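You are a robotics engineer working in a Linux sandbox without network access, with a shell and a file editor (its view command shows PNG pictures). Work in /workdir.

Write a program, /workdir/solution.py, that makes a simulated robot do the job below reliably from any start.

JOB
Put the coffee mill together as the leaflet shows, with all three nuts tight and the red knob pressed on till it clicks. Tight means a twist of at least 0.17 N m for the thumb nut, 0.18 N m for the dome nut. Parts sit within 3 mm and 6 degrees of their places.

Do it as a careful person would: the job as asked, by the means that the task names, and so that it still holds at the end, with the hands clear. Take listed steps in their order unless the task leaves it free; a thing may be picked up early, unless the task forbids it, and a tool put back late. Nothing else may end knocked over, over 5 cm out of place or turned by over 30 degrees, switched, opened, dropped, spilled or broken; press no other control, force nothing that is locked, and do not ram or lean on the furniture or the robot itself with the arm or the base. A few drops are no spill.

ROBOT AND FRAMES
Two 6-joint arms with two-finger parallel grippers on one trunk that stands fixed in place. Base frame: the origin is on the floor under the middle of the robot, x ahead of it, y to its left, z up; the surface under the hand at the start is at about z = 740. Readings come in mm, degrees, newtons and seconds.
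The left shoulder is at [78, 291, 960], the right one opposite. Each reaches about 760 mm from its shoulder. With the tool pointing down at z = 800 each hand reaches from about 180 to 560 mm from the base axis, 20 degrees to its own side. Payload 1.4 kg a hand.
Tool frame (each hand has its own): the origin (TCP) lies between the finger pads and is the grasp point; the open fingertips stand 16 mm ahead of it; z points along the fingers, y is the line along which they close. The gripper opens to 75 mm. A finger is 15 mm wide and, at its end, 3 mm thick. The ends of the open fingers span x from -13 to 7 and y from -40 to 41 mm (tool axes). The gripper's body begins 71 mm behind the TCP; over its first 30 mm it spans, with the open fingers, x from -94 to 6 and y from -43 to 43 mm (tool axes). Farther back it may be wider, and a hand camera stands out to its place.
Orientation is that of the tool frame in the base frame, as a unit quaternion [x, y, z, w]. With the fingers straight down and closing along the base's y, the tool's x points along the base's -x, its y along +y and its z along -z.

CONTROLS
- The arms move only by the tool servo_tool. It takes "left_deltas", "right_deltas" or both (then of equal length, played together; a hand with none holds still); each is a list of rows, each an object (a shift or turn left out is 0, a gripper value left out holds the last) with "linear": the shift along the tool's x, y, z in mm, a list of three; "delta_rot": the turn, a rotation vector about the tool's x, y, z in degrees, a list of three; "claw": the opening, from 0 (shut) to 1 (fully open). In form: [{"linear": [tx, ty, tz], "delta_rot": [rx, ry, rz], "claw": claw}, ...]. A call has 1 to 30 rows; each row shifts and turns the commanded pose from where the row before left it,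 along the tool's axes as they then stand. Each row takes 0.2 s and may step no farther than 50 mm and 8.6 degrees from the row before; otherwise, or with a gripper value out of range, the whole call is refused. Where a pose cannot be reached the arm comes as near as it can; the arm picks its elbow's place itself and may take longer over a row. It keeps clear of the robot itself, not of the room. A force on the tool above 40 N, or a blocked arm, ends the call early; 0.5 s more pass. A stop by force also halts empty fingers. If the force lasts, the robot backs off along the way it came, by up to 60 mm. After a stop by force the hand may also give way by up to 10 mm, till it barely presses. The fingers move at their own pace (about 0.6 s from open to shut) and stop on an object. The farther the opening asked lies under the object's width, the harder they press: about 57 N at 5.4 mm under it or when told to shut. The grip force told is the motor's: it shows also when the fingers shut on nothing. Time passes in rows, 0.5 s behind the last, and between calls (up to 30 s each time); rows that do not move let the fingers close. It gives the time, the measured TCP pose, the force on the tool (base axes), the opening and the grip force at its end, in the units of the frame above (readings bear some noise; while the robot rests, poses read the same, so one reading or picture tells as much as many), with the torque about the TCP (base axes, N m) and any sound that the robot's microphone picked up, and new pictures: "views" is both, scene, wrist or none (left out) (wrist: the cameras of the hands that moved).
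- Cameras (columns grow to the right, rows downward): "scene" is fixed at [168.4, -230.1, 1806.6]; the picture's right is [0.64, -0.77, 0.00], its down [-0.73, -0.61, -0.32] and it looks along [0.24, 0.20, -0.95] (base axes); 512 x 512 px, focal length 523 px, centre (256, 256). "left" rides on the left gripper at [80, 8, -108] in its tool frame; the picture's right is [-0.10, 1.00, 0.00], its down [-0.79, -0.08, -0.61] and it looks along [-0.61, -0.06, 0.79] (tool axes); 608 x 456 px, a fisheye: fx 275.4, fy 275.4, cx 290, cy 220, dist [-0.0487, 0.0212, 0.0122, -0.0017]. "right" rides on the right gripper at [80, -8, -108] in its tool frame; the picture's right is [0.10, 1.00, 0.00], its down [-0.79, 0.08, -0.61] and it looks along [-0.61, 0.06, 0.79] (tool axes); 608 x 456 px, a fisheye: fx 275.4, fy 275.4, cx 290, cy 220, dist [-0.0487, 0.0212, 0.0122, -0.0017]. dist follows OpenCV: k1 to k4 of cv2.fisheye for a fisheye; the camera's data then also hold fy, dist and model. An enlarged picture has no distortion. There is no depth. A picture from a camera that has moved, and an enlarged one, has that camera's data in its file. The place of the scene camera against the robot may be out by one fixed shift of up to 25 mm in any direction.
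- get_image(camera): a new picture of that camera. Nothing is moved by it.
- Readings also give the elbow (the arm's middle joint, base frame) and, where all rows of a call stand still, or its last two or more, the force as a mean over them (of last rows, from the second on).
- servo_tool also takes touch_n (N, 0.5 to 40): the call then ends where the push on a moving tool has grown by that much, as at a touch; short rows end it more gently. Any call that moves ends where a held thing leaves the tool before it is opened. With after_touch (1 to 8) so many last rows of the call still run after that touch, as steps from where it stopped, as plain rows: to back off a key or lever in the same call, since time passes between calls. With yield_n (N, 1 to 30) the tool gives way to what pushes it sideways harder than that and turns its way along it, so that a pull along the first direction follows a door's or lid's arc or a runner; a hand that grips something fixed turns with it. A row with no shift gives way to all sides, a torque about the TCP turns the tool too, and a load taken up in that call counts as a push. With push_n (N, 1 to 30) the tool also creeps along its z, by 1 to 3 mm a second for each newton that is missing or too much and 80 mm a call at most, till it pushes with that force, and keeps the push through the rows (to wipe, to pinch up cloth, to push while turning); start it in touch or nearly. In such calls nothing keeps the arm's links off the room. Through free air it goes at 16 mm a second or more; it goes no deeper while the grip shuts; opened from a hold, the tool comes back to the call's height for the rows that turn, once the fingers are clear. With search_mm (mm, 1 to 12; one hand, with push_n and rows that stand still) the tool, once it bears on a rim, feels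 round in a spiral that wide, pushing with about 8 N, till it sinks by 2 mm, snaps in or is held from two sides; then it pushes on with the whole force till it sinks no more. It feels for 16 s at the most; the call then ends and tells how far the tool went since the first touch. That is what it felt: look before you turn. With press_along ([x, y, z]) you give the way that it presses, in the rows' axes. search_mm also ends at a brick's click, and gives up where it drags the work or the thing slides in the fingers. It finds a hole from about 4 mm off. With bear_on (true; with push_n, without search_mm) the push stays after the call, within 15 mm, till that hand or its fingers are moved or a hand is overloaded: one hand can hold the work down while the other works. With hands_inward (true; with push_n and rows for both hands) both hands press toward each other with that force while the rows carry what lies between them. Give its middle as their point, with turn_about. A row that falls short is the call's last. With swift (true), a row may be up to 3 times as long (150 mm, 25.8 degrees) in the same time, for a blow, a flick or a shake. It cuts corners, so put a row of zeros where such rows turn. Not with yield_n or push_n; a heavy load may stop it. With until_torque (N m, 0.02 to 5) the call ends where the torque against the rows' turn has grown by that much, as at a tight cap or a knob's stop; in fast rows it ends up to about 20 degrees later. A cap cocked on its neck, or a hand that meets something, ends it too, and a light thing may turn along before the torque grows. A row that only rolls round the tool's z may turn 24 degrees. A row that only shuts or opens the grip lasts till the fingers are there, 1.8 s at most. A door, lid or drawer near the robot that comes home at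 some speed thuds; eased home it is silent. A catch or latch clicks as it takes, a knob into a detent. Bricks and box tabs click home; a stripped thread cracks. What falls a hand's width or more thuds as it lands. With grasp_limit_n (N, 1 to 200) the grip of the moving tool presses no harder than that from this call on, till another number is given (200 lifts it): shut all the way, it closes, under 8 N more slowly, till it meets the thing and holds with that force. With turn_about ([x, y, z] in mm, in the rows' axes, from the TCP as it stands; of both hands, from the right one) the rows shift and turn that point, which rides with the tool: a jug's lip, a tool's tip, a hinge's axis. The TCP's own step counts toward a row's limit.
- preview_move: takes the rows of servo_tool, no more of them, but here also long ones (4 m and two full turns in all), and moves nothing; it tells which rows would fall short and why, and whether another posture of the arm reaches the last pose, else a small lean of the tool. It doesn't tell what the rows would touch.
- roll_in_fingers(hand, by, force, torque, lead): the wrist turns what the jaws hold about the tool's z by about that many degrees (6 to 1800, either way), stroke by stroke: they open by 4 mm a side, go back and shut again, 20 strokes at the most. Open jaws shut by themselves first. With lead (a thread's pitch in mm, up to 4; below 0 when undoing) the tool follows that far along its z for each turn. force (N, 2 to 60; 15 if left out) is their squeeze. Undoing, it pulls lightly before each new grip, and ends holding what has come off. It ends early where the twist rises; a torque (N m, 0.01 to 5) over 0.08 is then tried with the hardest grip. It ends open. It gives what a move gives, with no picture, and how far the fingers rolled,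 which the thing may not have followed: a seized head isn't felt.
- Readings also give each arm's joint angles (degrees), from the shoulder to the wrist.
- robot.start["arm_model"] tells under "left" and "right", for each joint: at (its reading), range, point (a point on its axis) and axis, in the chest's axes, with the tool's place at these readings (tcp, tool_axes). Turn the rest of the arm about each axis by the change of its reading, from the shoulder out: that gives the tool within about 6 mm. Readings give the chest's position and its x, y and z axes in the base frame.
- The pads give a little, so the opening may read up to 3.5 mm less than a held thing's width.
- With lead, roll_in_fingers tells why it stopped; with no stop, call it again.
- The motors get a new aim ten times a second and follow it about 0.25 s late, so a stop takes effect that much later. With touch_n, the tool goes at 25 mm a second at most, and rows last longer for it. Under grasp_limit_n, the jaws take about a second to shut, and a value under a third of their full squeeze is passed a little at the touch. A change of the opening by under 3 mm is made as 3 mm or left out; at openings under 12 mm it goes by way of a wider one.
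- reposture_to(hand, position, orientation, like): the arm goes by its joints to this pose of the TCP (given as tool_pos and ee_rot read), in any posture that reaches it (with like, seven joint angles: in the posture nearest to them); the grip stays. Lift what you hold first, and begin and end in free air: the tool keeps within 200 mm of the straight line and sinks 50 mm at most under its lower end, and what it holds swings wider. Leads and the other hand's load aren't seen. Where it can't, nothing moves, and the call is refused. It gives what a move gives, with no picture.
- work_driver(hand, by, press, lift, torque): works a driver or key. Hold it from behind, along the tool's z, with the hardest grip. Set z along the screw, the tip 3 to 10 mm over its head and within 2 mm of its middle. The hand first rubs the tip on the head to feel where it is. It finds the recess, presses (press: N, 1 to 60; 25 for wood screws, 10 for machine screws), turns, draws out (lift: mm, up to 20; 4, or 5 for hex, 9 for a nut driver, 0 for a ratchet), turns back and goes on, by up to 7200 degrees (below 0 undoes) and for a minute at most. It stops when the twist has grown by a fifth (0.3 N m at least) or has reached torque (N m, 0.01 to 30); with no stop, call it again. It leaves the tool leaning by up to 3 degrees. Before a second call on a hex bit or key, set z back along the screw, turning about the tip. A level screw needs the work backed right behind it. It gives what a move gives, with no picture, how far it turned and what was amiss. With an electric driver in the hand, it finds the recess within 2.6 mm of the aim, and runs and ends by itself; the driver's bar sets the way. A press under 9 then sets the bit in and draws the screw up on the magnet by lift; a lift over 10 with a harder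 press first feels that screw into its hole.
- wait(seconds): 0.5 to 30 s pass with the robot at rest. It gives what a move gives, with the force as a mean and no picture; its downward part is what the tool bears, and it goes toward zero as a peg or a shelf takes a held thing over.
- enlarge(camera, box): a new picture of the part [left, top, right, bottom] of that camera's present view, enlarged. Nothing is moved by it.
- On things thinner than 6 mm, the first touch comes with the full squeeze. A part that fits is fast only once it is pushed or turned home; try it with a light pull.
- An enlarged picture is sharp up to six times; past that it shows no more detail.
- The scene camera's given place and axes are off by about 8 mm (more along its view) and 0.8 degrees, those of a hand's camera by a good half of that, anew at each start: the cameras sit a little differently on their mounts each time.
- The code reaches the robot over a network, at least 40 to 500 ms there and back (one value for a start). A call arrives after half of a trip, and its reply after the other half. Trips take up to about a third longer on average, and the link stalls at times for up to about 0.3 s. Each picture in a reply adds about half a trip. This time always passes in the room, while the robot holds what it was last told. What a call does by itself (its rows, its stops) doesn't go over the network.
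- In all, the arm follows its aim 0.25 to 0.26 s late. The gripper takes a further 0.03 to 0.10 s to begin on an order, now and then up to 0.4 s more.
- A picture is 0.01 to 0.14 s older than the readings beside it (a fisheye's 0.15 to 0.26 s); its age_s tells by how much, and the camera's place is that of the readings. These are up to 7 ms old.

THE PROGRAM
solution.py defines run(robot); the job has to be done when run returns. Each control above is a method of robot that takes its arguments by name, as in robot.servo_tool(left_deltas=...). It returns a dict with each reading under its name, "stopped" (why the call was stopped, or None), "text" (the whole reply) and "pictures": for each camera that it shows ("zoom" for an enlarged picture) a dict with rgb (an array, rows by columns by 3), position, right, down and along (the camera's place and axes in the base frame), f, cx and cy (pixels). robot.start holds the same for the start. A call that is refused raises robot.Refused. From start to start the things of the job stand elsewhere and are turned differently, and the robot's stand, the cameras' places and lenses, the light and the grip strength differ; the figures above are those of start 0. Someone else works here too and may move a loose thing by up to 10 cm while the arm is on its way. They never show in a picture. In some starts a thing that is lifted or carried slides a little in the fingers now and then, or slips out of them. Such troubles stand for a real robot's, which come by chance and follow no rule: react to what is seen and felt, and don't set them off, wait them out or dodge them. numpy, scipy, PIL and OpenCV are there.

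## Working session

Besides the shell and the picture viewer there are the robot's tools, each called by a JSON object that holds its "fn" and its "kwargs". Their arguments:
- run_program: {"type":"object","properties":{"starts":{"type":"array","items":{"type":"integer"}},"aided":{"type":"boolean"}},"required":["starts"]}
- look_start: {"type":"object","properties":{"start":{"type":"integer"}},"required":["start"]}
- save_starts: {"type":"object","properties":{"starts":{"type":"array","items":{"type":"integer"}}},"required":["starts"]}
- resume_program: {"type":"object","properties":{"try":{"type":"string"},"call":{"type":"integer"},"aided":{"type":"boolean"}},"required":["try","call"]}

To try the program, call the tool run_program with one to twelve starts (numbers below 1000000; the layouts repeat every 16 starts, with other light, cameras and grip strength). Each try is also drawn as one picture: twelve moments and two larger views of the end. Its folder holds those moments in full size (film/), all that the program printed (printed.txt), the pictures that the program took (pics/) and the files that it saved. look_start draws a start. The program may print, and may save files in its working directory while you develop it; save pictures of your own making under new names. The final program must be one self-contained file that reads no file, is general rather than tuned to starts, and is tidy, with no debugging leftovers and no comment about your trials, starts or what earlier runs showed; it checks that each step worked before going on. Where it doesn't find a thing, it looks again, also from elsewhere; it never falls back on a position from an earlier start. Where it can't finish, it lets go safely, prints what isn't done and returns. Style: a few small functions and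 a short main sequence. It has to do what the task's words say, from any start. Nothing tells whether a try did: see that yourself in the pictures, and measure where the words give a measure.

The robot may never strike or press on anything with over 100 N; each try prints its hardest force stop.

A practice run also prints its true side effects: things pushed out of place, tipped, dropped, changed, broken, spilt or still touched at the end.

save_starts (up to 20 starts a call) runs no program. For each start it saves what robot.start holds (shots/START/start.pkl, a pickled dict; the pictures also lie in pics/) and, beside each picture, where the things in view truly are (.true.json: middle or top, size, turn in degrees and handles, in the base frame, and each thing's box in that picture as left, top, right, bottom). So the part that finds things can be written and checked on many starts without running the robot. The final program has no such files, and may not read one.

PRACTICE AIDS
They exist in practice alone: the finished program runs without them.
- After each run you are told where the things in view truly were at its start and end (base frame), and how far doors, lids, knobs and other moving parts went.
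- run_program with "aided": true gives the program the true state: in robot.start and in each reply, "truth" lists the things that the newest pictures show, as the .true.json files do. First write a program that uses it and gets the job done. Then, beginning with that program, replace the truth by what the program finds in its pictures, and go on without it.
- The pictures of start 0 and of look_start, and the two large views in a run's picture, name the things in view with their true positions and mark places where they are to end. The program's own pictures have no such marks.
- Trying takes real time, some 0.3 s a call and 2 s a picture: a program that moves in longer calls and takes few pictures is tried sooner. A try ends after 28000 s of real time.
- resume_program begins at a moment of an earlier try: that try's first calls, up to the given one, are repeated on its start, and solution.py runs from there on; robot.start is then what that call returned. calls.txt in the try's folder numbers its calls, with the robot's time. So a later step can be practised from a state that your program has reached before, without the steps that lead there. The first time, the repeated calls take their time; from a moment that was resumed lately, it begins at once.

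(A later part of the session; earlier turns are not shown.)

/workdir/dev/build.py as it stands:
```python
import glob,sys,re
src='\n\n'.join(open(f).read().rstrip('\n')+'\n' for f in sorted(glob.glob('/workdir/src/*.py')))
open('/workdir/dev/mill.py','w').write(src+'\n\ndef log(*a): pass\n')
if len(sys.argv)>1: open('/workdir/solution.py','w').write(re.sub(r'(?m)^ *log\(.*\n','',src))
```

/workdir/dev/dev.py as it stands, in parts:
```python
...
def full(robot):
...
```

{"fn": "resume_program", "kwargs": {"try": "038_start42", "call": 529, "aided": true}}

```text
start 42: the program ran to its end; ended at 1494 s after 93 calls; force stops 0; side effects: none; picture: runs/039_start42/film.png
truly, at the start (base frame, mm): mill case middle [504.0, 23.0, 796.0], turned -86.0 degrees; grounds drawer middle [342.0, 199.0, 763.0], turned -13.0 degrees; burr spindle middle [295.0, 63.0, 797.0], turned -115.0 degrees; ring burr middle [661.0, 309.0, 751.0], turned 17.0 degrees; copper hopper middle [469.0, 247.0, 763.0], turned -94.0 degrees; bearing bush middle [354.0, -157.0, 754.0], turned 145.0 degrees; hopper lid middle [576.0, 289.0, 747.0], turned -85.0 degrees; notched collar middle [286.0, -33.0, 744.0], turned -3.0 degrees; mill crank middle [398.0, -97.0, 753.0], turned 4.0 degrees; thumb nut middle [547.0, -240.0, 747.0], turned -157.0 degrees; thumb nut middle [283.0, -122.0, 747.0], turned 121.0 degrees; dome nut middle [599.0, -237.0, 749.0], turned -19.0 degrees; crank knob middle [495.0, -238.0, 753.0], turned 2.0 degrees; spindle rest middle [535.0, -128.0, 750.0], turned 90.0 degrees; coffee mill leaflet middle [697.0, 22.0, 873.0], turned -90.0 degrees; dark bar middle [302.0, 485.0, 748.0], turned -90.0 degrees
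truly, at the end (base frame, mm): mill case middle [379.0, 144.0, 796.0], turned -155.0 degrees; grounds drawer middle [368.0, 165.0, 775.0], turned -155.0 degrees; burr spindle middle [378.0, 144.0, 875.0], turned -4.0 degrees; copper hopper middle [378.0, 143.0, 863.0], turned 70.0 degrees; bearing bush middle [354.0, -157.0, 754.0], turned 145.0 degrees; hopper lid middle [576.0, 289.0, 747.0], turned -85.0 degrees; notched collar middle [286.0, -33.0, 744.0], turned -3.0 degrees; mill crank middle [398.0, -97.0, 753.0], turned 4.0 degrees; thumb nut middle [402.0, 207.0, 850.0], turned -58.0 degrees; thumb nut middle [356.0, 80.0, 850.0], turned -101.0 degrees; dome nut middle [599.0, -237.0, 749.0], turned -19.0 degrees; crank knob middle [495.0, -238.0, 753.0], turned 2.0 degrees; spindle rest middle [535.0, -128.0, 750.0], turned 90.0 degrees; coffee mill leaflet middle [697.0, 22.0, 873.0], turned -90.0 degrees; dark bar middle [302.0, 485.0, 748.0], turned -90.0 degrees; linen tray middle [485.0, 480.0, 763.0], turned -90.0 degrees
[array([-48.  , -48.  , 103.51]), array([ 48.  ,  48.  , 103.12])]
n0 left [ 35 -55] before [([396.0, 204.0, 850.0], -34.0), ([359.0, 74.0, 850.0], -95.0)]
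free [0.0, -0.04, 0.01]
n0 0 0.33 109.4 [([396.0, 204.0, 850.0], -35.0), ([359.0, 74.0, 850.0], -95.0)]
n0 1 0.29 105.3 [([396.0, 204.0, 850.0], -39.0), ([359.0, 74.0, 850.0], -95.0)]
n0 2 0.36 101.6 [([396.0, 204.0, 850.0], -43.0), ([359.0, 74.0, 850.0], -95.0)]
n0 3 0.32 97.4 [([396.0, 204.0, 850.0], -46.0), ([359.0, 74.0, 850.0], -95.0)]
n0 4 0.38 93.3 [([396.0, 204.0, 850.0], -50.0), ([359.0, 74.0, 850.0], -95.0)]
n0 5 0.3 89.0 [([396.0, 204.0, 850.0], -52.0), ([359.0, 74.0, 850.0], -95.0)]
n0 6 0.25 84.8 [([396.0, 204.0, 850.0], -53.0), ([359.0, 74.0, 850.0], -95.0)]
n0 7 0.16 80.3 [([396.0, 204.0, 850.0], -53.0), ([359.0, 74.0, 850.0], -95.0)]
n0 8 0.18 76.1 [([396.0, 204.0, 850.0], -54.0), ([359.0, 74.0, 850.0], -95.0)]
n0 9 0.23 73.0 [([396.0, 204.0, 850.0], -54.0), ([359.0, 74.0, 850.0], -95.0)]
n1 left [ 45 -60] before [([396.0, 204.0, 850.0], -54.0), ([359.0, 74.0, 850.0], -95.0)]
free [0.03, 0.0, 0.01]
n1 0 0.47 -9.9 [([396.0, 204.0, 850.0], -54.0), ([359.0, 74.0, 850.0], -96.0)]
n1 1 0.48 -13.7 [([396.0, 204.0, 850.0], -54.0), ([359.0, 74.0, 850.0], -96.0)]
n1 2 0.2 -18.2 [([396.0, 204.0, 850.0], -54.0), ([359.0, 74.0, 850.0], -96.0)]
n1 3 0.16 -22.5 [([396.0, 204.0, 850.0], -54.0), ([359.0, 74.0, 850.0], -96.0)]
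n1 4 0.23 -25.8 [([396.0, 204.0, 850.0], -54.0), ([359.0, 74.0, 850.0], -96.0)]
n1 5 0.43 -28.1 [([396.0, 204.0, 850.0], -54.0), ([359.0, 74.0, 850.0], -96.0)]
n1 6 0.61 -30.8 [([396.0, 204.0, 850.0], -54.0), ([359.0, 74.0, 850.0], -96.0)]
n1 7 0.63 -34.5 [([398.0, 205.0, 850.0], -55.0), ([358.0, 75.0, 850.0], -97.0)]
n1 8 0.61 -38.1 [([401.0, 207.0, 850.0], -57.0), ([356.0, 78.0, 850.0], -100.0)]
n1 9 0.5 -42.5 [([402.0, 207.0, 850.0], -58.0), ([356.0, 80.0, 850.0], -101.0)]
```

```bash
cd /workdir/dev; python build.py; rm -rf ../src_040; cp -r ../src ../src_040; cat > /workdir/solution.py <<'E'
import sys; sys.path.insert(0,'/workdir/dev')
from dev import *
def run(robot): full(robot)
E
python -c "import mill; print('ok')"; timeout 400 python mock.py '(13,)' c; df -h /workdir | tail -1
```

```text
ok
13 STAND[399 161]31[] skim/l0x1 STAND[399 160]31=[] drawe/l16 push/r8^-61 STAND[399 160]31=[] spind/l24 ring /l24 hoppe/l8 thumb/l0 <110> carry:thumb nut/l24>24@[370 315] thumb/l0 <90> bush/l16 lid/l0 colla/l40 crank/l0 hold0.53 crank-60 fork14^-2 dome /l0 route3!0.31 fork86^58 <235> crank121 fork14^-13 knob/l48 | sim 796 cpu 101
/dev/vda        252G  8.1G   74G  10% /
```

{"fn": "run_program", "kwargs": {"starts": [48,49,51,52,53,54,56,57,58,60,62,63]}}

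```text
start 48: the program ran to its end; ended at 2017 s after 983 calls; force stops 0; side effects: none; picture: runs/040_start48/film.png
truly, at the start (base frame, mm): mill case middle [481.0, 15.0, 796.0], turned -86.0 degrees; grounds drawer middle [298.0, 193.0, 763.0], turned -95.0 degrees; burr spindle middle [571.0, -260.0, 797.0], turned 163.0 degrees; ring burr middle [537.0, 178.0, 751.0], turned 45.0 degrees; copper hopper middle [438.0, 191.0, 763.0], turned -91.0 degrees; bearing bush middle [335.0, 89.0, 754.0], turned 27.0 degrees; hopper lid middle [579.0, 283.0, 747.0], turned -160.0 degrees; notched collar middle [433.0, -254.0, 744.0], turned 5.0 degrees; mill crank middle [297.0, -73.0, 753.0], turned -125.0 degrees; thumb nut middle [298.0, -164.0, 747.0], turned -45.0 degrees; thumb nut middle [371.0, -33.0, 747.0], turned 15.0 degrees; dome nut middle [448.0, -181.0, 749.0], turned -124.0 degrees; crank knob middle [369.0, -235.0, 753.0], turned 91.0 degrees; seal stand middle [379.0, -760.0, 749.0], turned 90.0 degrees; spindle rest middle [535.0, -128.0, 750.0], turned 90.0 degrees; coffee mill leaflet middle [690.0, -2.0, 873.0], turned -88.0 degrees
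truly, at the end (base frame, mm): mill case middle [299.0, -32.0, 796.0], turned -79.0 degrees; grounds drawer middle [275.0, -37.0, 775.0], turned -79.0 degrees; burr spindle middle [299.0, -32.0, 875.0], turned -172.0 degrees; ring burr middle [299.0, -31.0, 841.0], turned -78.0 degrees; copper hopper middle [299.0, -32.0, 863.0], turned -34.0 degrees; bearing bush middle [299.0, -32.0, 887.0], turned 18.0 degrees; hopper lid middle [299.0, -33.0, 893.0], turned 139.0 degrees; notched collar middle [299.0, -32.0, 905.0], turned -59.0 degrees; mill crank middle [308.0, -73.0, 924.0], turned -78.0 degrees; thumb nut middle [355.0, -69.0, 850.0], turned -70.0 degrees; thumb nut middle [242.0, 6.0, 850.0], turned 50.0 degrees; dome nut middle [299.0, -33.0, 932.0], turned 73.0 degrees; crank knob middle [317.0, -113.0, 938.0], turned -146.0 degrees; dark bar middle [302.0, 485.0, 748.0], turned -90.0 degrees; dark bar middle [252.0, 485.0, 748.0], turned -90.0 degrees; linen tray middle [485.0, 480.0, 763.0], turned -90.0 degrees
['The mill is together.\n'] cpu 332

start 49: the program ran to its end; ended at 2310 s after 1048 calls; force stops 0; side effects: none; picture: runs/040_start49/film.png
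truly, at the start (base frame, mm): mill case middle [319.0, 115.0, 796.0], turned -81.0 degrees; grounds drawer middle [330.0, 313.0, 763.0], turned -96.0 degrees; burr spindle middle [548.0, 117.0, 797.0], turned 72.0 degrees; ring burr middle [544.0, 227.0, 751.0], turned -1.0 degrees; copper hopper middle [464.0, 206.0, 763.0], turned -92.0 degrees; bearing bush middle [454.0, -114.0, 754.0], turned 99.0 degrees; hopper lid middle [583.0, 348.0, 747.0], turned -90.0 degrees; notched collar middle [546.0, -206.0, 744.0], turned 73.0 degrees; mill crank middle [320.0, -212.0, 753.0], turned -143.0 degrees; thumb nut middle [476.0, 10.0, 747.0], turned -40.0 degrees; thumb nut middle [397.0, -158.0, 747.0], turned -83.0 degrees; dome nut middle [357.0, -80.0, 749.0], turned -8.0 degrees; crank knob middle [484.0, -215.0, 753.0], turned 119.0 degrees; dark bar middle [302.0, 535.0, 748.0], turned -90.0 degrees; dark bar middle [252.0, 535.0, 748.0], turned -90.0 degrees; linen tray middle [485.0, 530.0, 763.0], turned -90.0 degrees
truly, at the end (base frame, mm): mill case middle [311.0, 61.0, 796.0], turned -24.0 degrees; grounds drawer middle [302.0, 40.0, 775.0], turned -24.0 degrees; burr spindle middle [311.0, 62.0, 875.0], turned -124.0 degrees; ring burr middle [310.0, 62.0, 841.0], turned 155.0 degrees; copper hopper middle [310.0, 62.0, 863.0], turned -159.0 degrees; bearing bush middle [310.0, 62.0, 887.0], turned 125.0 degrees; hopper lid middle [311.0, 62.0, 893.0], turned -100.0 degrees; notched collar middle [311.0, 62.0, 905.0], turned 139.0 degrees; mill crank middle [348.0, 44.0, 924.0], turned -25.0 degrees; thumb nut middle [374.0, 86.0, 850.0], turned 9.0 degrees; thumb nut middle [247.0, 37.0, 850.0], turned 60.0 degrees; dome nut middle [311.0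, 62.0, 932.0], turned -85.0 degrees; crank knob middle [385.0, 27.0, 938.0], turned -60.0 degrees; dark bar middle [302.0, 535.0, 748.0], turned -90.0 degrees; dark bar middle [252.0, 535.0, 748.0], turned -90.0 degrees; linen tray middle [485.0, 530.0, 763.0], turned -90.0 degrees
['The mill is together.\n'] cpu 317

start 51: the program ran to its end; ended at 3103 s after 1609 calls; force stops 0; side effects: none; picture: runs/040_start51/film.png
truly, at the start (base frame, mm): mill case middle [429.0, -110.0, 796.0], turned 166.0 degrees; grounds drawer middle [307.0, 57.0, 763.0], turned -74.0 degrees; burr spindle middle [402.0, -350.0, 797.0], turned 99.0 degrees; ring burr middle [532.0, 29.0, 751.0], turned 173.0 degrees; copper hopper middle [440.0, 92.0, 763.0], turned -90.0 degrees; bearing bush middle [556.0, -421.0, 754.0], turned -152.0 degrees; hopper lid middle [530.0, 108.0, 747.0], turned -77.0 degrees; mill crank middle [323.0, -282.0, 753.0], turned 65.0 degrees; thumb nut middle [516.0, -371.0, 747.0], turned -35.0 degrees; thumb nut middle [265.0, -177.0, 747.0], turned 158.0 degrees; dome nut middle [312.0, -50.0, 749.0], turned -86.0 degrees; crank knob middle [428.0, -247.0, 753.0], turned -22.0 degrees; spindle rest middle [535.0, -278.0, 750.0], turned 90.0 degrees; dark bar middle [252.0, 335.0, 748.0], turned -90.0 degrees; dark bar middle [302.0, 335.0, 748.0], turned -90.0 degrees; coffee mill leaflet middle [698.0, -131.0, 873.0], turned -88.0 degrees
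truly, at the end (base frame, mm): mill case middle [376.0, -143.0, 796.0], turned -138.0 degrees; grounds drawer middle [359.0, -126.0, 775.0], turned -138.0 degrees; burr spindle middle [375.0, -144.0, 875.0], turned 124.0 degrees; ring burr middle [375.0, -143.0, 841.0], turned -139.0 degrees; copper hopper middle [375.0, -143.0, 863.0], turned -94.0 degrees; hopper lid middle [373.0, -144.0, 893.0], turned -170.0 degrees; notched collar middle [374.0, -144.0, 905.0], turned 97.0 degrees; mill crank middle [344.0, -172.0, 924.0], turned -137.0 degrees; thumb nut middle [380.0, -76.0, 850.0], turned 107.0 degrees; thumb nut middle [372.0, -211.0, 850.0], turned -176.0 degrees; dome nut middle [374.0, -144.0, 932.0], turned -115.0 degrees; crank knob middle [313.0, -200.0, 937.0], turned 96.0 degrees; dark bar middle [302.0, 335.0, 748.0], turned -90.0 degrees; dark bar middle [252.0, 335.0, 748.0], turned -90.0 degrees; blue mailer right inner wall middle [359.0, 523.0, 741.0], turned to -0.0 degrees (shut 90.0, open 0.0); linen tray middle [485.0, 330.0, 763.0], turned -90.0 degrees
truly, parts that move: blue mailer right inner wall turns from 90 (shut) to 0 (open) degrees: -0 at the start, -0 to -0 on the way, -0 at the end; blue mailer right wall top turns from 90 (shut) to 0 (open) degrees: -0 at the start, -0 to -0 on the way, -0 at the end
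[130] !! the drawer is not where it was <assemble insert_drawer __init__ fetch pick_up take approach locate>
[717] !! the left arm can't reach there <assemble mount enter lower move follow>
[789] !! the lid does not go in <assemble mount enter>
[1267] !! the knob does not go in <assemble mount_knob enter>
[1334] !! the knob does not go in <assemble mount_knob enter>
[1406] !! the knob does not go in <assemble mount_knob enter>
[1472] !! the knob does not go in <assemble mount_knob enter>
[1528] !! the knob does not go in <assemble mount_knob enter>
['The mill is together.\n'] cpu 534

start 52: the program ran to its end; ended at 2044 s after 1017 calls; force stops 0; side effects: none; picture: runs/040_start52/film.png
truly, at the start (base frame, mm): mill case middle [441.0, -83.0, 796.0], turned -73.0 degrees; grounds drawer middle [300.0, 134.0, 763.0], turned -82.0 degrees; burr spindle middle [242.0, -172.0, 797.0], turned 173.0 degrees; ring burr middle [547.0, 68.0, 751.0], turned -7.0 degrees; copper hopper middle [456.0, 124.0, 763.0], turned -94.0 degrees; bearing bush middle [479.0, -245.0, 754.0], turned 3.0 degrees; hopper lid middle [573.0, 190.0, 747.0], turned -93.0 degrees; notched collar middle [526.0, -307.0, 744.0], turned -116.0 degrees; mill crank middle [366.0, -329.0, 753.0], turned 2.0 degrees; thumb nut middle [561.0, -54.0, 747.0], turned -106.0 degrees; thumb nut middle [403.0, -208.0, 747.0], turned 43.0 degrees; dome nut middle [271.0, -272.0, 749.0], turned 118.0 degrees; crank knob middle [634.0, -348.0, 753.0], turned 48.0 degrees; spindle rest middle [535.0, -228.0, 750.0], turned 90.0 degrees; dark bar middle [252.0, 385.0, 748.0], turned -90.0 degrees; dark bar middle [302.0, 385.0, 748.0], turned -90.0 degrees
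truly, at the end (base frame, mm): mill case middle [281.0, -18.0, 796.0], turned -173.0 degrees; grounds drawer middle [277.0, 5.0, 775.0], turned -173.0 degrees; copper hopper middle [280.0, -18.0, 863.0], turned -128.0 degrees; hopper lid middle [279.0, -18.0, 893.0], turned -128.0 degrees; notched collar middle [280.0, -18.0, 905.0], turned 133.0 degrees; mill crank middle [239.0, -23.0, 924.0], turned -174.0 degrees; thumb nut middle [322.0, 35.0, 850.0], turned -15.0 degrees; thumb nut middle [239.0, -72.0, 850.0], turned 63.0 degrees; dome nut middle [279.0, -18.0, 932.0], turned -114.0 degrees; crank knob middle [198.0, -27.0, 938.0], turned -54.0 degrees; dark bar middle [302.0, 385.0, 748.0], turned -90.0 degrees; dark bar middle [252.0, 385.0, 748.0], turned -90.0 degrees; linen tray middle [485.0, 380.0, 763.0], turned -90.0 degrees; blue mailer right inner wall middle [359.0, 573.0, 741.0], turned to -0.0 degrees (shut 90.0, open 0.0); blue mailer right wall top middle [359.0, 608.0, 741.0], turned to -0.0 degrees (shut 90.0, open 0.0); blue mailer right outer wall middle [359.0, 644.0, 741.0], turned to -0.0 degrees (shut 90.0, open 0.0)
truly, parts that move: blue mailer right inner wall turns from 90 (shut) to 0 (open) degrees: -0 at the start, -0 to -0 on the way, -0 at the end; blue mailer right wall top turns from 90 (shut) to 0 (open) degrees: -0 at the start, -0 to -0 on the way, -0 at the end; blue mailer right outer wall turns from 90 (shut) to 0 (open) degrees: -0 at the start, -0 to -0 on the way, -0 at the end
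[752] !! the dome nut is not where it was <assemble screw_dome_nut __init__ __init__ fetch pick_up take approach locate>
[912] !! the left arm was held up: stopped in row 1 (left hand): the held thing left the tool; the commanded pose is now the measured one <assemble mount_knob turn_crank fork jaws send>
['The mill is together.\n'] cpu 332

start 53: the program ran to its end; ended at 2314 s after 1163 calls; force stops 0; side effects: none; picture: runs/040_start53/film.png
truly, at the start (base frame, mm): mill case middle [449.0, -107.0, 796.0], turned -90.0 degrees; grounds drawer middle [274.0, 49.0, 763.0], turned 96.0 degrees; burr spindle middle [221.0, -324.0, 797.0], turned 163.0 degrees; ring burr middle [315.0, -61.0, 751.0], turned 21.0 degrees; copper hopper middle [412.0, 80.0, 763.0], turned -90.0 degrees; bearing bush middle [504.0, -388.0, 754.0], turned -1.0 degrees; hopper lid middle [504.0, 137.0, 747.0], turned -100.0 degrees; notched collar middle [217.0, -142.0, 744.0], turned -129.0 degrees; mill crank middle [314.0, -249.0, 753.0], turned 165.0 degrees; thumb nut middle [462.0, -355.0, 747.0], turned 67.0 degrees; thumb nut middle [308.0, -316.0, 747.0], turned 89.0 degrees; dome nut middle [408.0, -330.0, 749.0], turned 4.0 degrees; crank knob middle [400.0, -412.0, 753.0], turned 31.0 degrees; spindle rest middle [485.0, -278.0, 750.0], turned 90.0 degrees; coffee mill leaflet middle [647.0, -128.0, 873.0], turned -90.0 degrees; dark bar middle [252.0, 335.0, 748.0], turned -90.0 degrees
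truly, at the end (base frame, mm): mill case middle [341.0, -113.0, 796.0], turned -93.0 degrees; grounds drawer middle [317.0, -112.0, 775.0], turned -93.0 degrees; burr spindle middle [341.0, -114.0, 875.0], turned 82.0 degrees; ring burr middle [341.0, -114.0, 841.0], turned -93.0 degrees; copper hopper middle [340.0, -114.0, 863.0], turned -48.0 degrees; hopper lid middle [340.0, -115.0, 893.0], turned -109.0 degrees; notched collar middle [340.0, -115.0, 906.0], turned -174.0 degrees; mill crank middle [337.0, -156.0, 924.0], turned -96.0 degrees; thumb nut middle [295.0, -62.0, 850.0], turned 177.0 degrees; thumb nut middle [386.0, -163.0, 850.0], turned -58.0 degrees; dome nut middle [340.0, -116.0, 933.0], turned 174.0 degrees; crank knob middle [332.0, -197.0, 937.0], turned 65.0 degrees; dark bar middle [252.0, 335.0, 748.0], turned -90.0 degrees; dark bar middle [202.0, 335.0, 748.0], turned -90.0 degrees; blue mailer right inner wall middle [309.0, 523.0, 741.0], turned to -0.0 degrees (shut 90.0, open 0.0); linen tray middle [435.0, 330.0, 763.0], turned -90.0 degrees
truly, parts that move: blue mailer right inner wall turns from 90 (shut) to 0 (open) degrees: -0 at the start, -0 to -0 on the way, -0 at the end
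[1000] !! the knob does not go in <assemble mount_knob enter>
[1060] !! the knob does not go in <assemble mount_knob enter>
[1121] !! the knob did not click home <assemble mount_knob>
[1130] !! the knob did not click home <assemble mount_knob>
[1139] !! the knob did not click home <assemble mount_knob>
[1148] !! the knob did not click home <assemble mount_knob>
[1157] !! the knob did not click home <assemble mount_knob>
['Stopped, as it went wrong too often. Not done: knob, last check.\n'] cpu 388

start 54: the program ran to its end; ended at 3340 s after 1297 calls; force stops 0; side effects: none; picture: runs/040_start54/film.png
truly, at the start (base frame, mm): mill case middle [330.0, 90.0, 796.0], turned -104.0 degrees; grounds drawer middle [328.0, 274.0, 763.0], turned -69.0 degrees; burr spindle middle [503.0, -231.0, 797.0], turned 32.0 degrees; ring burr middle [408.0, -60.0, 751.0], turned -93.0 degrees; copper hopper middle [472.0, 231.0, 763.0], turned -85.0 degrees; bearing bush middle [558.0, 168.0, 754.0], turned 85.0 degrees; hopper lid middle [504.0, 74.0, 747.0], turned 141.0 degrees; notched collar middle [471.0, -142.0, 744.0], turned 8.0 degrees; mill crank middle [284.0, -114.0, 753.0], turned -110.0 degrees; thumb nut middle [398.0, -168.0, 747.0], turned 122.0 degrees; thumb nut middle [467.0, -46.0, 747.0], turned 175.0 degrees; dome nut middle [531.0, -172.0, 749.0], turned 138.0 degrees; crank knob middle [426.0, -238.0, 753.0], turned -101.0 degrees; spindle rest middle [535.0, -78.0, 750.0], turned 90.0 degrees
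truly, at the end (base frame, mm): mill case middle [331.0, 96.0, 796.0], turned -166.0 degrees; grounds drawer middle [325.0, 119.0, 775.0], turned -166.0 degrees; burr spindle middle [331.0, 96.0, 875.0], turned 103.0 degrees; ring burr middle [331.0, 95.0, 841.0], turned -167.0 degrees; copper hopper middle [330.0, 96.0, 863.0], turned -121.0 degrees; bearing bush middle [558.0, 168.0, 754.0], turned 85.0 degrees; hopper lid middle [504.0, 74.0, 747.0], turned 141.0 degrees; notched collar middle [471.0, -142.0, 744.0], turned 8.0 degrees; mill crank middle [284.0, -114.0, 753.0], turned -110.0 degrees; thumb nut middle [295.0, 38.0, 850.0], turned -65.0 degrees; thumb nut middle [323.0, 144.0, 847.0], turned -115.0 degrees; dome nut middle [531.0, -172.0, 749.0], turned 138.0 degrees; crank knob middle [426.0, -238.0, 753.0], turned -101.0 degrees; dark bar middle [302.0, 535.0, 748.0], turned -90.0 degrees; dark bar middle [252.0, 535.0, 748.0], turned -90.0 degrees; linen tray middle [485.0, 530.0, 763.0], turned -90.0 degrees
[291] !! the hopper is not where it was <assemble <lambda> mount __init__ fetch pick_up take approach locate>
[642] !! the thumb nut is not on its thread <assemble screw_thumb_nut finish run_down see_nut>
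[752] !! the thumb nut is not on the mill <assemble screw_thumb_nut __init__ approach locate see>
[864] !! the thumb nut is not on the mill <assemble screw_thumb_nut __init__ approach locate see>
[977] !! the thumb nut is not on the mill <assemble screw_thumb_nut __init__ approach locate see>
[1078] !! the thumb nut is not on the mill <assemble screw_thumb_nut __init__ approach locate see>
[1185] !! the thumb nut is not on the mill <assemble screw_thumb_nut __init__ approach locate see>
[1291] !! the thumb nut is not on the mill <assemble screw_thumb_nut __init__ approach locate see>
['Stopped, as it went wrong too often. Not done: thumb nut, bush, lid, collar, crank, dome nut, knob, last check.\n'] cpu 539

start 56: the program ran to its end; ended at 2613 s after 1182 calls; force stops 0; side effects: none; picture: runs/040_start56/film.png
truly, at the start (base frame, mm): mill case middle [410.0, -67.0, 796.0], turned -179.0 degrees; grounds drawer middle [270.0, 101.0, 763.0], turned 169.0 degrees; burr spindle middle [502.0, -331.0, 797.0], turned -7.0 degrees; ring burr middle [487.0, 92.0, 751.0], turned -74.0 degrees; copper hopper middle [408.0, 123.0, 763.0], turned -89.0 degrees; bearing bush middle [357.0, -183.0, 754.0], turned 55.0 degrees; hopper lid middle [576.0, 189.0, 747.0], turned 10.0 degrees; notched collar middle [623.0, -340.0, 744.0], turned -58.0 degrees; mill crank middle [257.0, -295.0, 753.0], turned -78.0 degrees; thumb nut middle [375.0, -328.0, 747.0], turned -21.0 degrees; thumb nut middle [273.0, -33.0, 747.0], turned 17.0 degrees; dome nut middle [318.0, -332.0, 749.0], turned 69.0 degrees; crank knob middle [263.0, -195.0, 753.0], turned -69.0 degrees; spindle rest middle [485.0, -228.0, 750.0], turned 90.0 degrees; coffee mill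 leaflet middle [647.0, -78.0, 873.0], turned -90.0 degrees; dark bar middle [252.0, 385.0, 748.0], turned -90.0 degrees
truly, at the end (base frame, mm): mill case middle [269.0, -73.0, 796.0], turned 166.0 degrees; grounds drawer middle [274.0, -50.0, 775.0], turned 166.0 degrees; burr spindle middle [268.0, -72.0, 875.0], turned 74.0 degrees; ring burr middle [269.0, -72.0, 841.0], turned 166.0 degrees; copper hopper middle [269.0, -72.0, 863.0], turned -149.0 degrees; bearing bush middle [268.0, -72.0, 887.0], turned 108.0 degrees; hopper lid middle [267.0, -72.0, 893.0], turned -49.0 degrees; notched collar middle [268.0, -72.0, 905.0], turned 26.0 degrees; mill crank middle [228.0, -62.0, 924.0], turned 166.0 degrees; thumb nut middle [327.0, -38.0, 850.0], turned 40.0 degrees; thumb nut middle [210.0, -107.0, 850.0], turned 178.0 degrees; dome nut middle [267.0, -72.0, 932.0], turned 166.0 degrees; crank knob middle [188.0, -52.0, 938.0], turned 75.0 degrees; dark bar middle [252.0, 385.0, 748.0], turned -90.0 degrees; dark bar middle [202.0, 385.0, 748.0], turned -90.0 degrees; linen tray middle [435.0, 380.0, 763.0], turned -90.0 degrees
[98] !! the thumb nut is not where it was <assemble insert_drawer stand_case carry pick_up take approach locate>
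[267] !! the left arm can't reach there <assemble <lambda> mount __init__ fetch pick_up take approach move follow>
['The mill is together.\n'] cpu 419

start 57: the program ran to its end; ended at 2212 s after 1086 calls; force stops 0; side effects: none; picture: runs/040_start57/film.png
truly, at the start (base frame, mm): mill case middle [489.0, 30.0, 796.0], turned -104.0 degrees; grounds drawer middle [319.0, 175.0, 763.0], turned -92.0 degrees; burr spindle middle [338.0, 75.0, 797.0], turned -40.0 degrees; ring burr middle [547.0, 176.0, 751.0], turned 2.0 degrees; copper hopper middle [445.0, 225.0, 763.0], turned -83.0 degrees; bearing bush middle [471.0, -230.0, 754.0], turned 179.0 degrees; hopper lid middle [633.0, 294.0, 747.0], turned -158.0 degrees; notched collar middle [336.0, 9.0, 744.0], turned -45.0 degrees; mill crank middle [364.0, -139.0, 753.0], turned -100.0 degrees; thumb nut middle [453.0, -107.0, 747.0], turned 1.0 degrees; thumb nut middle [513.0, -224.0, 747.0], turned -153.0 degrees; dome nut middle [606.0, -234.0, 749.0], turned 48.0 degrees; crank knob middle [285.0, -115.0, 753.0], turned -136.0 degrees; seal stand middle [379.0, -760.0, 749.0], turned 90.0 degrees; dark bar middle [302.0, 485.0, 748.0], turned -90.0 degrees; dark bar middle [252.0, 485.0, 748.0], turned -90.0 degrees
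truly, at the end (base frame, mm): mill case middle [286.0, 33.0, 796.0], turned -92.0 degrees; grounds drawer middle [262.0, 34.0, 775.0], turned -92.0 degrees; burr spindle middle [286.0, 33.0, 875.0], turned -95.0 degrees; ring burr middle [286.0, 33.0, 841.0], turned 88.0 degrees; copper hopper middle [285.0, 33.0, 863.0], turned -48.0 degrees; bearing bush middle [286.0, 32.0, 887.0], turned 161.0 degrees; hopper lid middle [286.0, 32.0, 893.0], turned 161.0 degrees; notched collar middle [286.0, 33.0, 905.0], turned 17.0 degrees; mill crank middle [285.0, -8.0, 924.0], turned -91.0 degrees; thumb nut middle [332.0, -17.0, 850.0], turned -101.0 degrees; thumb nut middle [240.0, 83.0, 850.0], turned 62.0 degrees; dome nut middle [286.0, 32.0, 932.0], turned -31.0 degrees; crank knob middle [285.0, -50.0, 938.0], turned -90.0 degrees; dark bar middle [302.0, 485.0, 748.0], turned -90.0 degrees; dark bar middle [252.0, 485.0, 748.0], turned -90.0 degrees; linen tray middle [485.0, 480.0, 763.0], turned -90.0 degrees
[298] !! the ring burr is not where it was <assemble <lambda> mount __init__ fetch pick_up take approach locate>
['The mill is together.\n'] cpu 398

start 58: the program ran to its end; ended at 2567 s after 1191 calls; force stops 0; side effects: none; picture: runs/040_start58/film.png
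truly, at the start (base frame, mm): mill case middle [504.0, 22.0, 796.0], turned -86.0 degrees; grounds drawer middle [342.0, 199.0, 763.0], turned -13.0 degrees; burr spindle middle [295.0, 63.0, 797.0], turned -116.0 degrees; ring burr middle [661.0, 309.0, 751.0], turned 17.0 degrees; copper hopper middle [469.0, 247.0, 763.0], turned -94.0 degrees; bearing bush middle [354.0, -157.0, 754.0], turned 145.0 degrees; hopper lid middle [576.0, 288.0, 747.0], turned -85.0 degrees; notched collar middle [286.0, -33.0, 744.0], turned -3.0 degrees; mill crank middle [398.0, -98.0, 753.0], turned 3.0 degrees; thumb nut middle [547.0, -240.0, 747.0], turned -157.0 degrees; thumb nut middle [283.0, -122.0, 747.0], turned 121.0 degrees; dome nut middle [599.0, -237.0, 749.0], turned -19.0 degrees; crank knob middle [495.0, -239.0, 753.0], turned 2.0 degrees; spindle rest middle [535.0, -128.0, 750.0], turned 90.0 degrees; dark bar middle [302.0, 485.0, 748.0], turned -90.0 degrees; dark bar middle [252.0, 485.0, 748.0], turned -90.0 degrees
truly, at the end (base frame, mm): mill case middle [378.0, 143.0, 796.0], turned -162.0 degrees; grounds drawer middle [371.0, 166.0, 775.0], turned -162.0 degrees; burr spindle middle [377.0, 143.0, 875.0], turned 99.0 degrees; ring burr middle [378.0, 143.0, 841.0], turned 18.0 degrees; copper hopper middle [377.0, 143.0, 863.0], turned 63.0 degrees; hopper lid middle [376.0, 143.0, 893.0], turned 62.0 degrees; notched collar middle [377.0, 143.0, 905.0], turned -118.0 degrees; mill crank middle [337.0, 130.0, 924.0], turned -162.0 degrees; thumb nut middle [408.0, 204.0, 850.0], turned -101.0 degrees; thumb nut middle [347.0, 83.0, 850.0], turned -101.0 degrees; dome nut middle [376.0, 143.0, 932.0], turned 177.0 degrees; crank knob middle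 [298.0, 117.0, 937.0], turned 7.0 degrees; dark bar middle [302.0, 485.0, 748.0], turned -90.0 degrees; dark bar middle [252.0, 485.0, 748.0], turned -90.0 degrees; linen tray middle [485.0, 480.0, 763.0], turned -90.0 degrees
[825] !! the right arm can't reach there <assemble screw_dome_nut __init__ __init__ fetch carry set_down travel>
[1097] !! the knob does not go in <assemble mount_knob enter>
['The mill is together.\n'] cpu 381

start 60: the program ran to its end; ended at 3112 s after 1568 calls; force stops 0; side effects: none; picture: runs/040_start60/film.png
truly, at the start (base frame, mm): mill case middle [494.0, -24.0, 796.0], turned 101.0 degrees; grounds drawer middle [365.0, 191.0, 763.0], turned -84.0 degrees; burr spindle middle [270.0, -146.0, 797.0], turned 61.0 degrees; ring burr middle [320.0, -23.0, 751.0], turned -126.0 degrees; copper hopper middle [516.0, 192.0, 763.0], turned -91.0 degrees; bearing bush middle [538.0, -283.0, 754.0], turned -39.0 degrees; hopper lid middle [652.0, 253.0, 747.0], turned 31.0 degrees; notched collar middle [328.0, -298.0, 744.0], turned -168.0 degrees; mill crank middle [413.0, -358.0, 753.0], turned -125.0 degrees; thumb nut middle [378.0, -189.0, 747.0], turned 154.0 degrees; thumb nut middle [513.0, -238.0, 747.0], turned 99.0 degrees; dome nut middle [248.0, -79.0, 749.0], turned -143.0 degrees; crank knob middle [456.0, -264.0, 753.0], turned -173.0 degrees; dark bar middle [252.0, 435.0, 748.0], turned -90.0 degrees; dark bar middle [302.0, 435.0, 748.0], turned -90.0 degrees; seal stand middle [379.0, -810.0, 749.0], turned 90.0 degrees
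truly, at the end (base frame, mm): mill case middle [318.0, 36.0, 796.0], turned 86.0 degrees; grounds drawer middle [342.0, 34.0, 775.0], turned 86.0 degrees; ring burr middle [318.0, 36.0, 841.0], turned 86.0 degrees; copper hopper middle [318.0, 37.0, 863.0], turned -50.0 degrees; hopper lid middle [318.0, 38.0, 893.0], turned -53.0 degrees; notched collar middle [318.0, 37.0, 905.0], turned 138.0 degrees; mill crank middle [321.0, 78.0, 924.0], turned 86.0 degrees; thumb nut middle [362.0, -15.0, 850.0], turned 18.0 degrees; thumb nut middle [274.0, 88.0, 850.0], turned -10.0 degrees; dome nut middle [318.0, 38.0, 932.0], turned -64.0 degrees; crank knob middle [324.0, 120.0, 938.0], turned -37.0 degrees; dark bar middle [302.0, 435.0, 748.0], turned -90.0 degrees; dark bar middle [252.0, 435.0, 748.0], turned -90.0 degrees; linen tray middle [485.0, 430.0, 763.0], turned -90.0 degrees; blue mailer right inner wall middle [359.0, 623.0, 741.0], turned to -0.0 degrees (shut 90.0, open 0.0); spindle rest middle [535.0, -178.0, 750.0], turned 90.0 degrees
truly, parts that move: blue mailer right inner wall turns from 90 (shut) to 0 (open) degrees: -0 at the start, -0 to -0 on the way, -0 at the end
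[382] !! the thumb nut is not where it was <assemble screw_thumb_nut __init__ __init__ fetch carry pick_up take approach locate>
[741] !! the lid does not go in <assemble mount enter>
[796] !! the lid does not go in <assemble mount enter>
[853] !! the lid does not go in <assemble mount enter>
[915] !! the lid does not go in <assemble mount enter>
[1046] !! the crank does not go in <assemble mount_crank enter>
[1143] !! the crank does not take the square <assemble mount_crank>
[1425] !! the knob is not where it was <assemble mount_knob __init__ fetch carry set_down locate>
['The mill is together.\n'] cpu 482

start 62: the program ran to its end; ended at 2733 s after 1216 calls; force stops 0; side effects: none; picture: runs/040_start62/film.png
truly, at the start (base frame, mm): mill case middle [375.0, 30.0, 796.0], turned 161.0 degrees; grounds drawer middle [267.0, 231.0, 763.0], turned -113.0 degrees; burr spindle middle [243.0, -154.0, 797.0], turned -36.0 degrees; ring burr middle [493.0, 201.0, 751.0], turned 179.0 degrees; copper hopper middle [405.0, 244.0, 763.0], turned -97.0 degrees; bearing bush middle [496.0, 62.0, 754.0], turned -177.0 degrees; hopper lid middle [607.0, 291.0, 747.0], turned -99.0 degrees; notched collar middle [497.0, -25.0, 744.0], turned 176.0 degrees; mill crank middle [195.0, 15.0, 753.0], turned 81.0 degrees; thumb nut middle [304.0, -247.0, 747.0], turned 82.0 degrees; thumb nut middle [385.0, -250.0, 747.0], turned -13.0 degrees; dome nut middle [595.0, -269.0, 749.0], turned -135.0 degrees; crank knob middle [496.0, -234.0, 753.0], turned -116.0 degrees; spindle rest middle [485.0, -128.0, 750.0], turned 90.0 degrees; coffee mill leaflet middle [649.0, 19.0, 873.0], turned -89.0 degrees; dark bar middle [252.0, 485.0, 748.0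], turned -90.0 degrees
truly, at the end (base frame, mm): mill case middle [289.0, -46.0, 796.0], turned 166.0 degrees; grounds drawer middle [296.0, -23.0, 775.0], turned 166.0 degrees; burr spindle middle [288.0, -45.0, 875.0], turned -108.0 degrees; ring burr middle [289.0, -45.0, 841.0], turned -14.0 degrees; copper hopper middle [289.0, -45.0, 863.0], turned -149.0 degrees; bearing bush middle [289.0, -45.0, 887.0], turned 59.0 degrees; hopper lid middle [288.0, -45.0, 893.0], turned -147.0 degrees; notched collar middle [288.0, -45.0, 905.0], turned -175.0 degrees; mill crank middle [249.0, -36.0, 924.0], turned 167.0 degrees; thumb nut middle [231.0, -81.0, 850.0], turned -122.0 degrees; thumb nut middle [347.0, -11.0, 850.0], turned 67.0 degrees; dome nut middle [288.0, -45.0, 932.0], turned -44.0 degrees; crank knob middle [208.0, -26.0, 938.0], turned 74.0 degrees; dark bar middle [252.0, 485.0, 748.0], turned -90.0 degrees; dark bar middle [202.0, 485.0, 748.0], turned -90.0 degrees; linen tray middle [435.0, 480.0, 763.0], turned -90.0 degrees
[589] !! the bush is not where it was <assemble mount_bush mount __init__ fetch pick_up take approach locate>
['The mill is together.\n'] cpu 415

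start 63: the program ran to its end; ended at 2487 s after 1247 calls; force stops 0; side effects: none; picture: runs/040_start63/film.png
truly, at the start (base frame, mm): mill case middle [533.0, -31.0, 796.0], turned -83.0 degrees; grounds drawer middle [349.0, 95.0, 763.0], turned -74.0 degrees; burr spindle middle [438.0, -294.0, 797.0], turned -137.0 degrees; ring burr middle [392.0, 262.0, 751.0], turned -166.0 degrees; copper hopper middle [524.0, 194.0, 763.0], turned -79.0 degrees; bearing bush middle [511.0, -142.0, 754.0], turned -25.0 degrees; hopper lid middle [632.0, 245.0, 747.0], turned 94.0 degrees; notched collar middle [720.0, -299.0, 744.0], turned -92.0 degrees; mill crank middle [489.0, -236.0, 753.0], turned 0.0 degrees; thumb nut middle [349.0, -203.0, 747.0], turned -117.0 degrees; thumb nut middle [346.0, -7.0, 747.0], turned 162.0 degrees; dome nut middle [400.0, -121.0, 749.0], turned 159.0 degrees; crank knob middle [366.0, -66.0, 753.0], turned -49.0 degrees; dark bar middle [302.0, 435.0, 748.0], turned -90.0 degrees; dark bar middle [352.0, 435.0, 748.0], turned -90.0 degrees
truly, at the end (base frame, mm): mill case middle [345.0, 112.0, 796.0], turned -160.0 degrees; grounds drawer middle [336.0, 134.0, 775.0], turned -159.0 degrees; burr spindle middle [345.0, 112.0, 875.0], turned 11.0 degrees; ring burr middle [345.0, 113.0, 841.0], turned -159.0 degrees; copper hopper middle [345.0, 113.0, 863.0], turned -115.0 degrees; bearing bush middle [345.0, 113.0, 887.0], turned 21.0 degrees; hopper lid middle [344.0, 112.0, 893.0], turned 62.0 degrees; notched collar middle [345.0, 113.0, 905.0], turned 26.0 degrees; mill crank middle [307.0, 98.0, 924.0], turned -160.0 degrees; thumb nut middle [316.0, 51.0, 850.0], turned -179.0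 degrees; thumb nut middle [373.0, 174.0, 850.0], turned -48.0 degrees; dome nut middle [345.0, 112.0, 932.0], turned -66.0 degrees; crank knob middle [268.0, 84.0, 938.0], turned 25.0 degrees; dark bar middle [302.0, 435.0, 748.0], turned -90.0 degrees; dark bar middle [352.0, 435.0, 748.0], turned -90.0 degrees; linen tray middle [535.0, 430.0, 763.0], turned -90.0 degrees
[256] !! the right arm can't reach there <assemble mount_spindle mount leave let_go move follow>
[350] !! the left arm was held up: stopped in row 5 (left hand): the held thing left the tool; the commanded pose is now the measured one <assemble screw_thumb_nut __init__ __init__ fetch pick_up move follow send>
[558] !! the right arm was held up: stopped in row 5 (right hand): the held thing left the tool; the commanded pose is now the measured one <assemble screw_thumb_nut __init__ __init__ fetch carry pick_up move follow send>
['The mill is together.\n'] cpu 376
```

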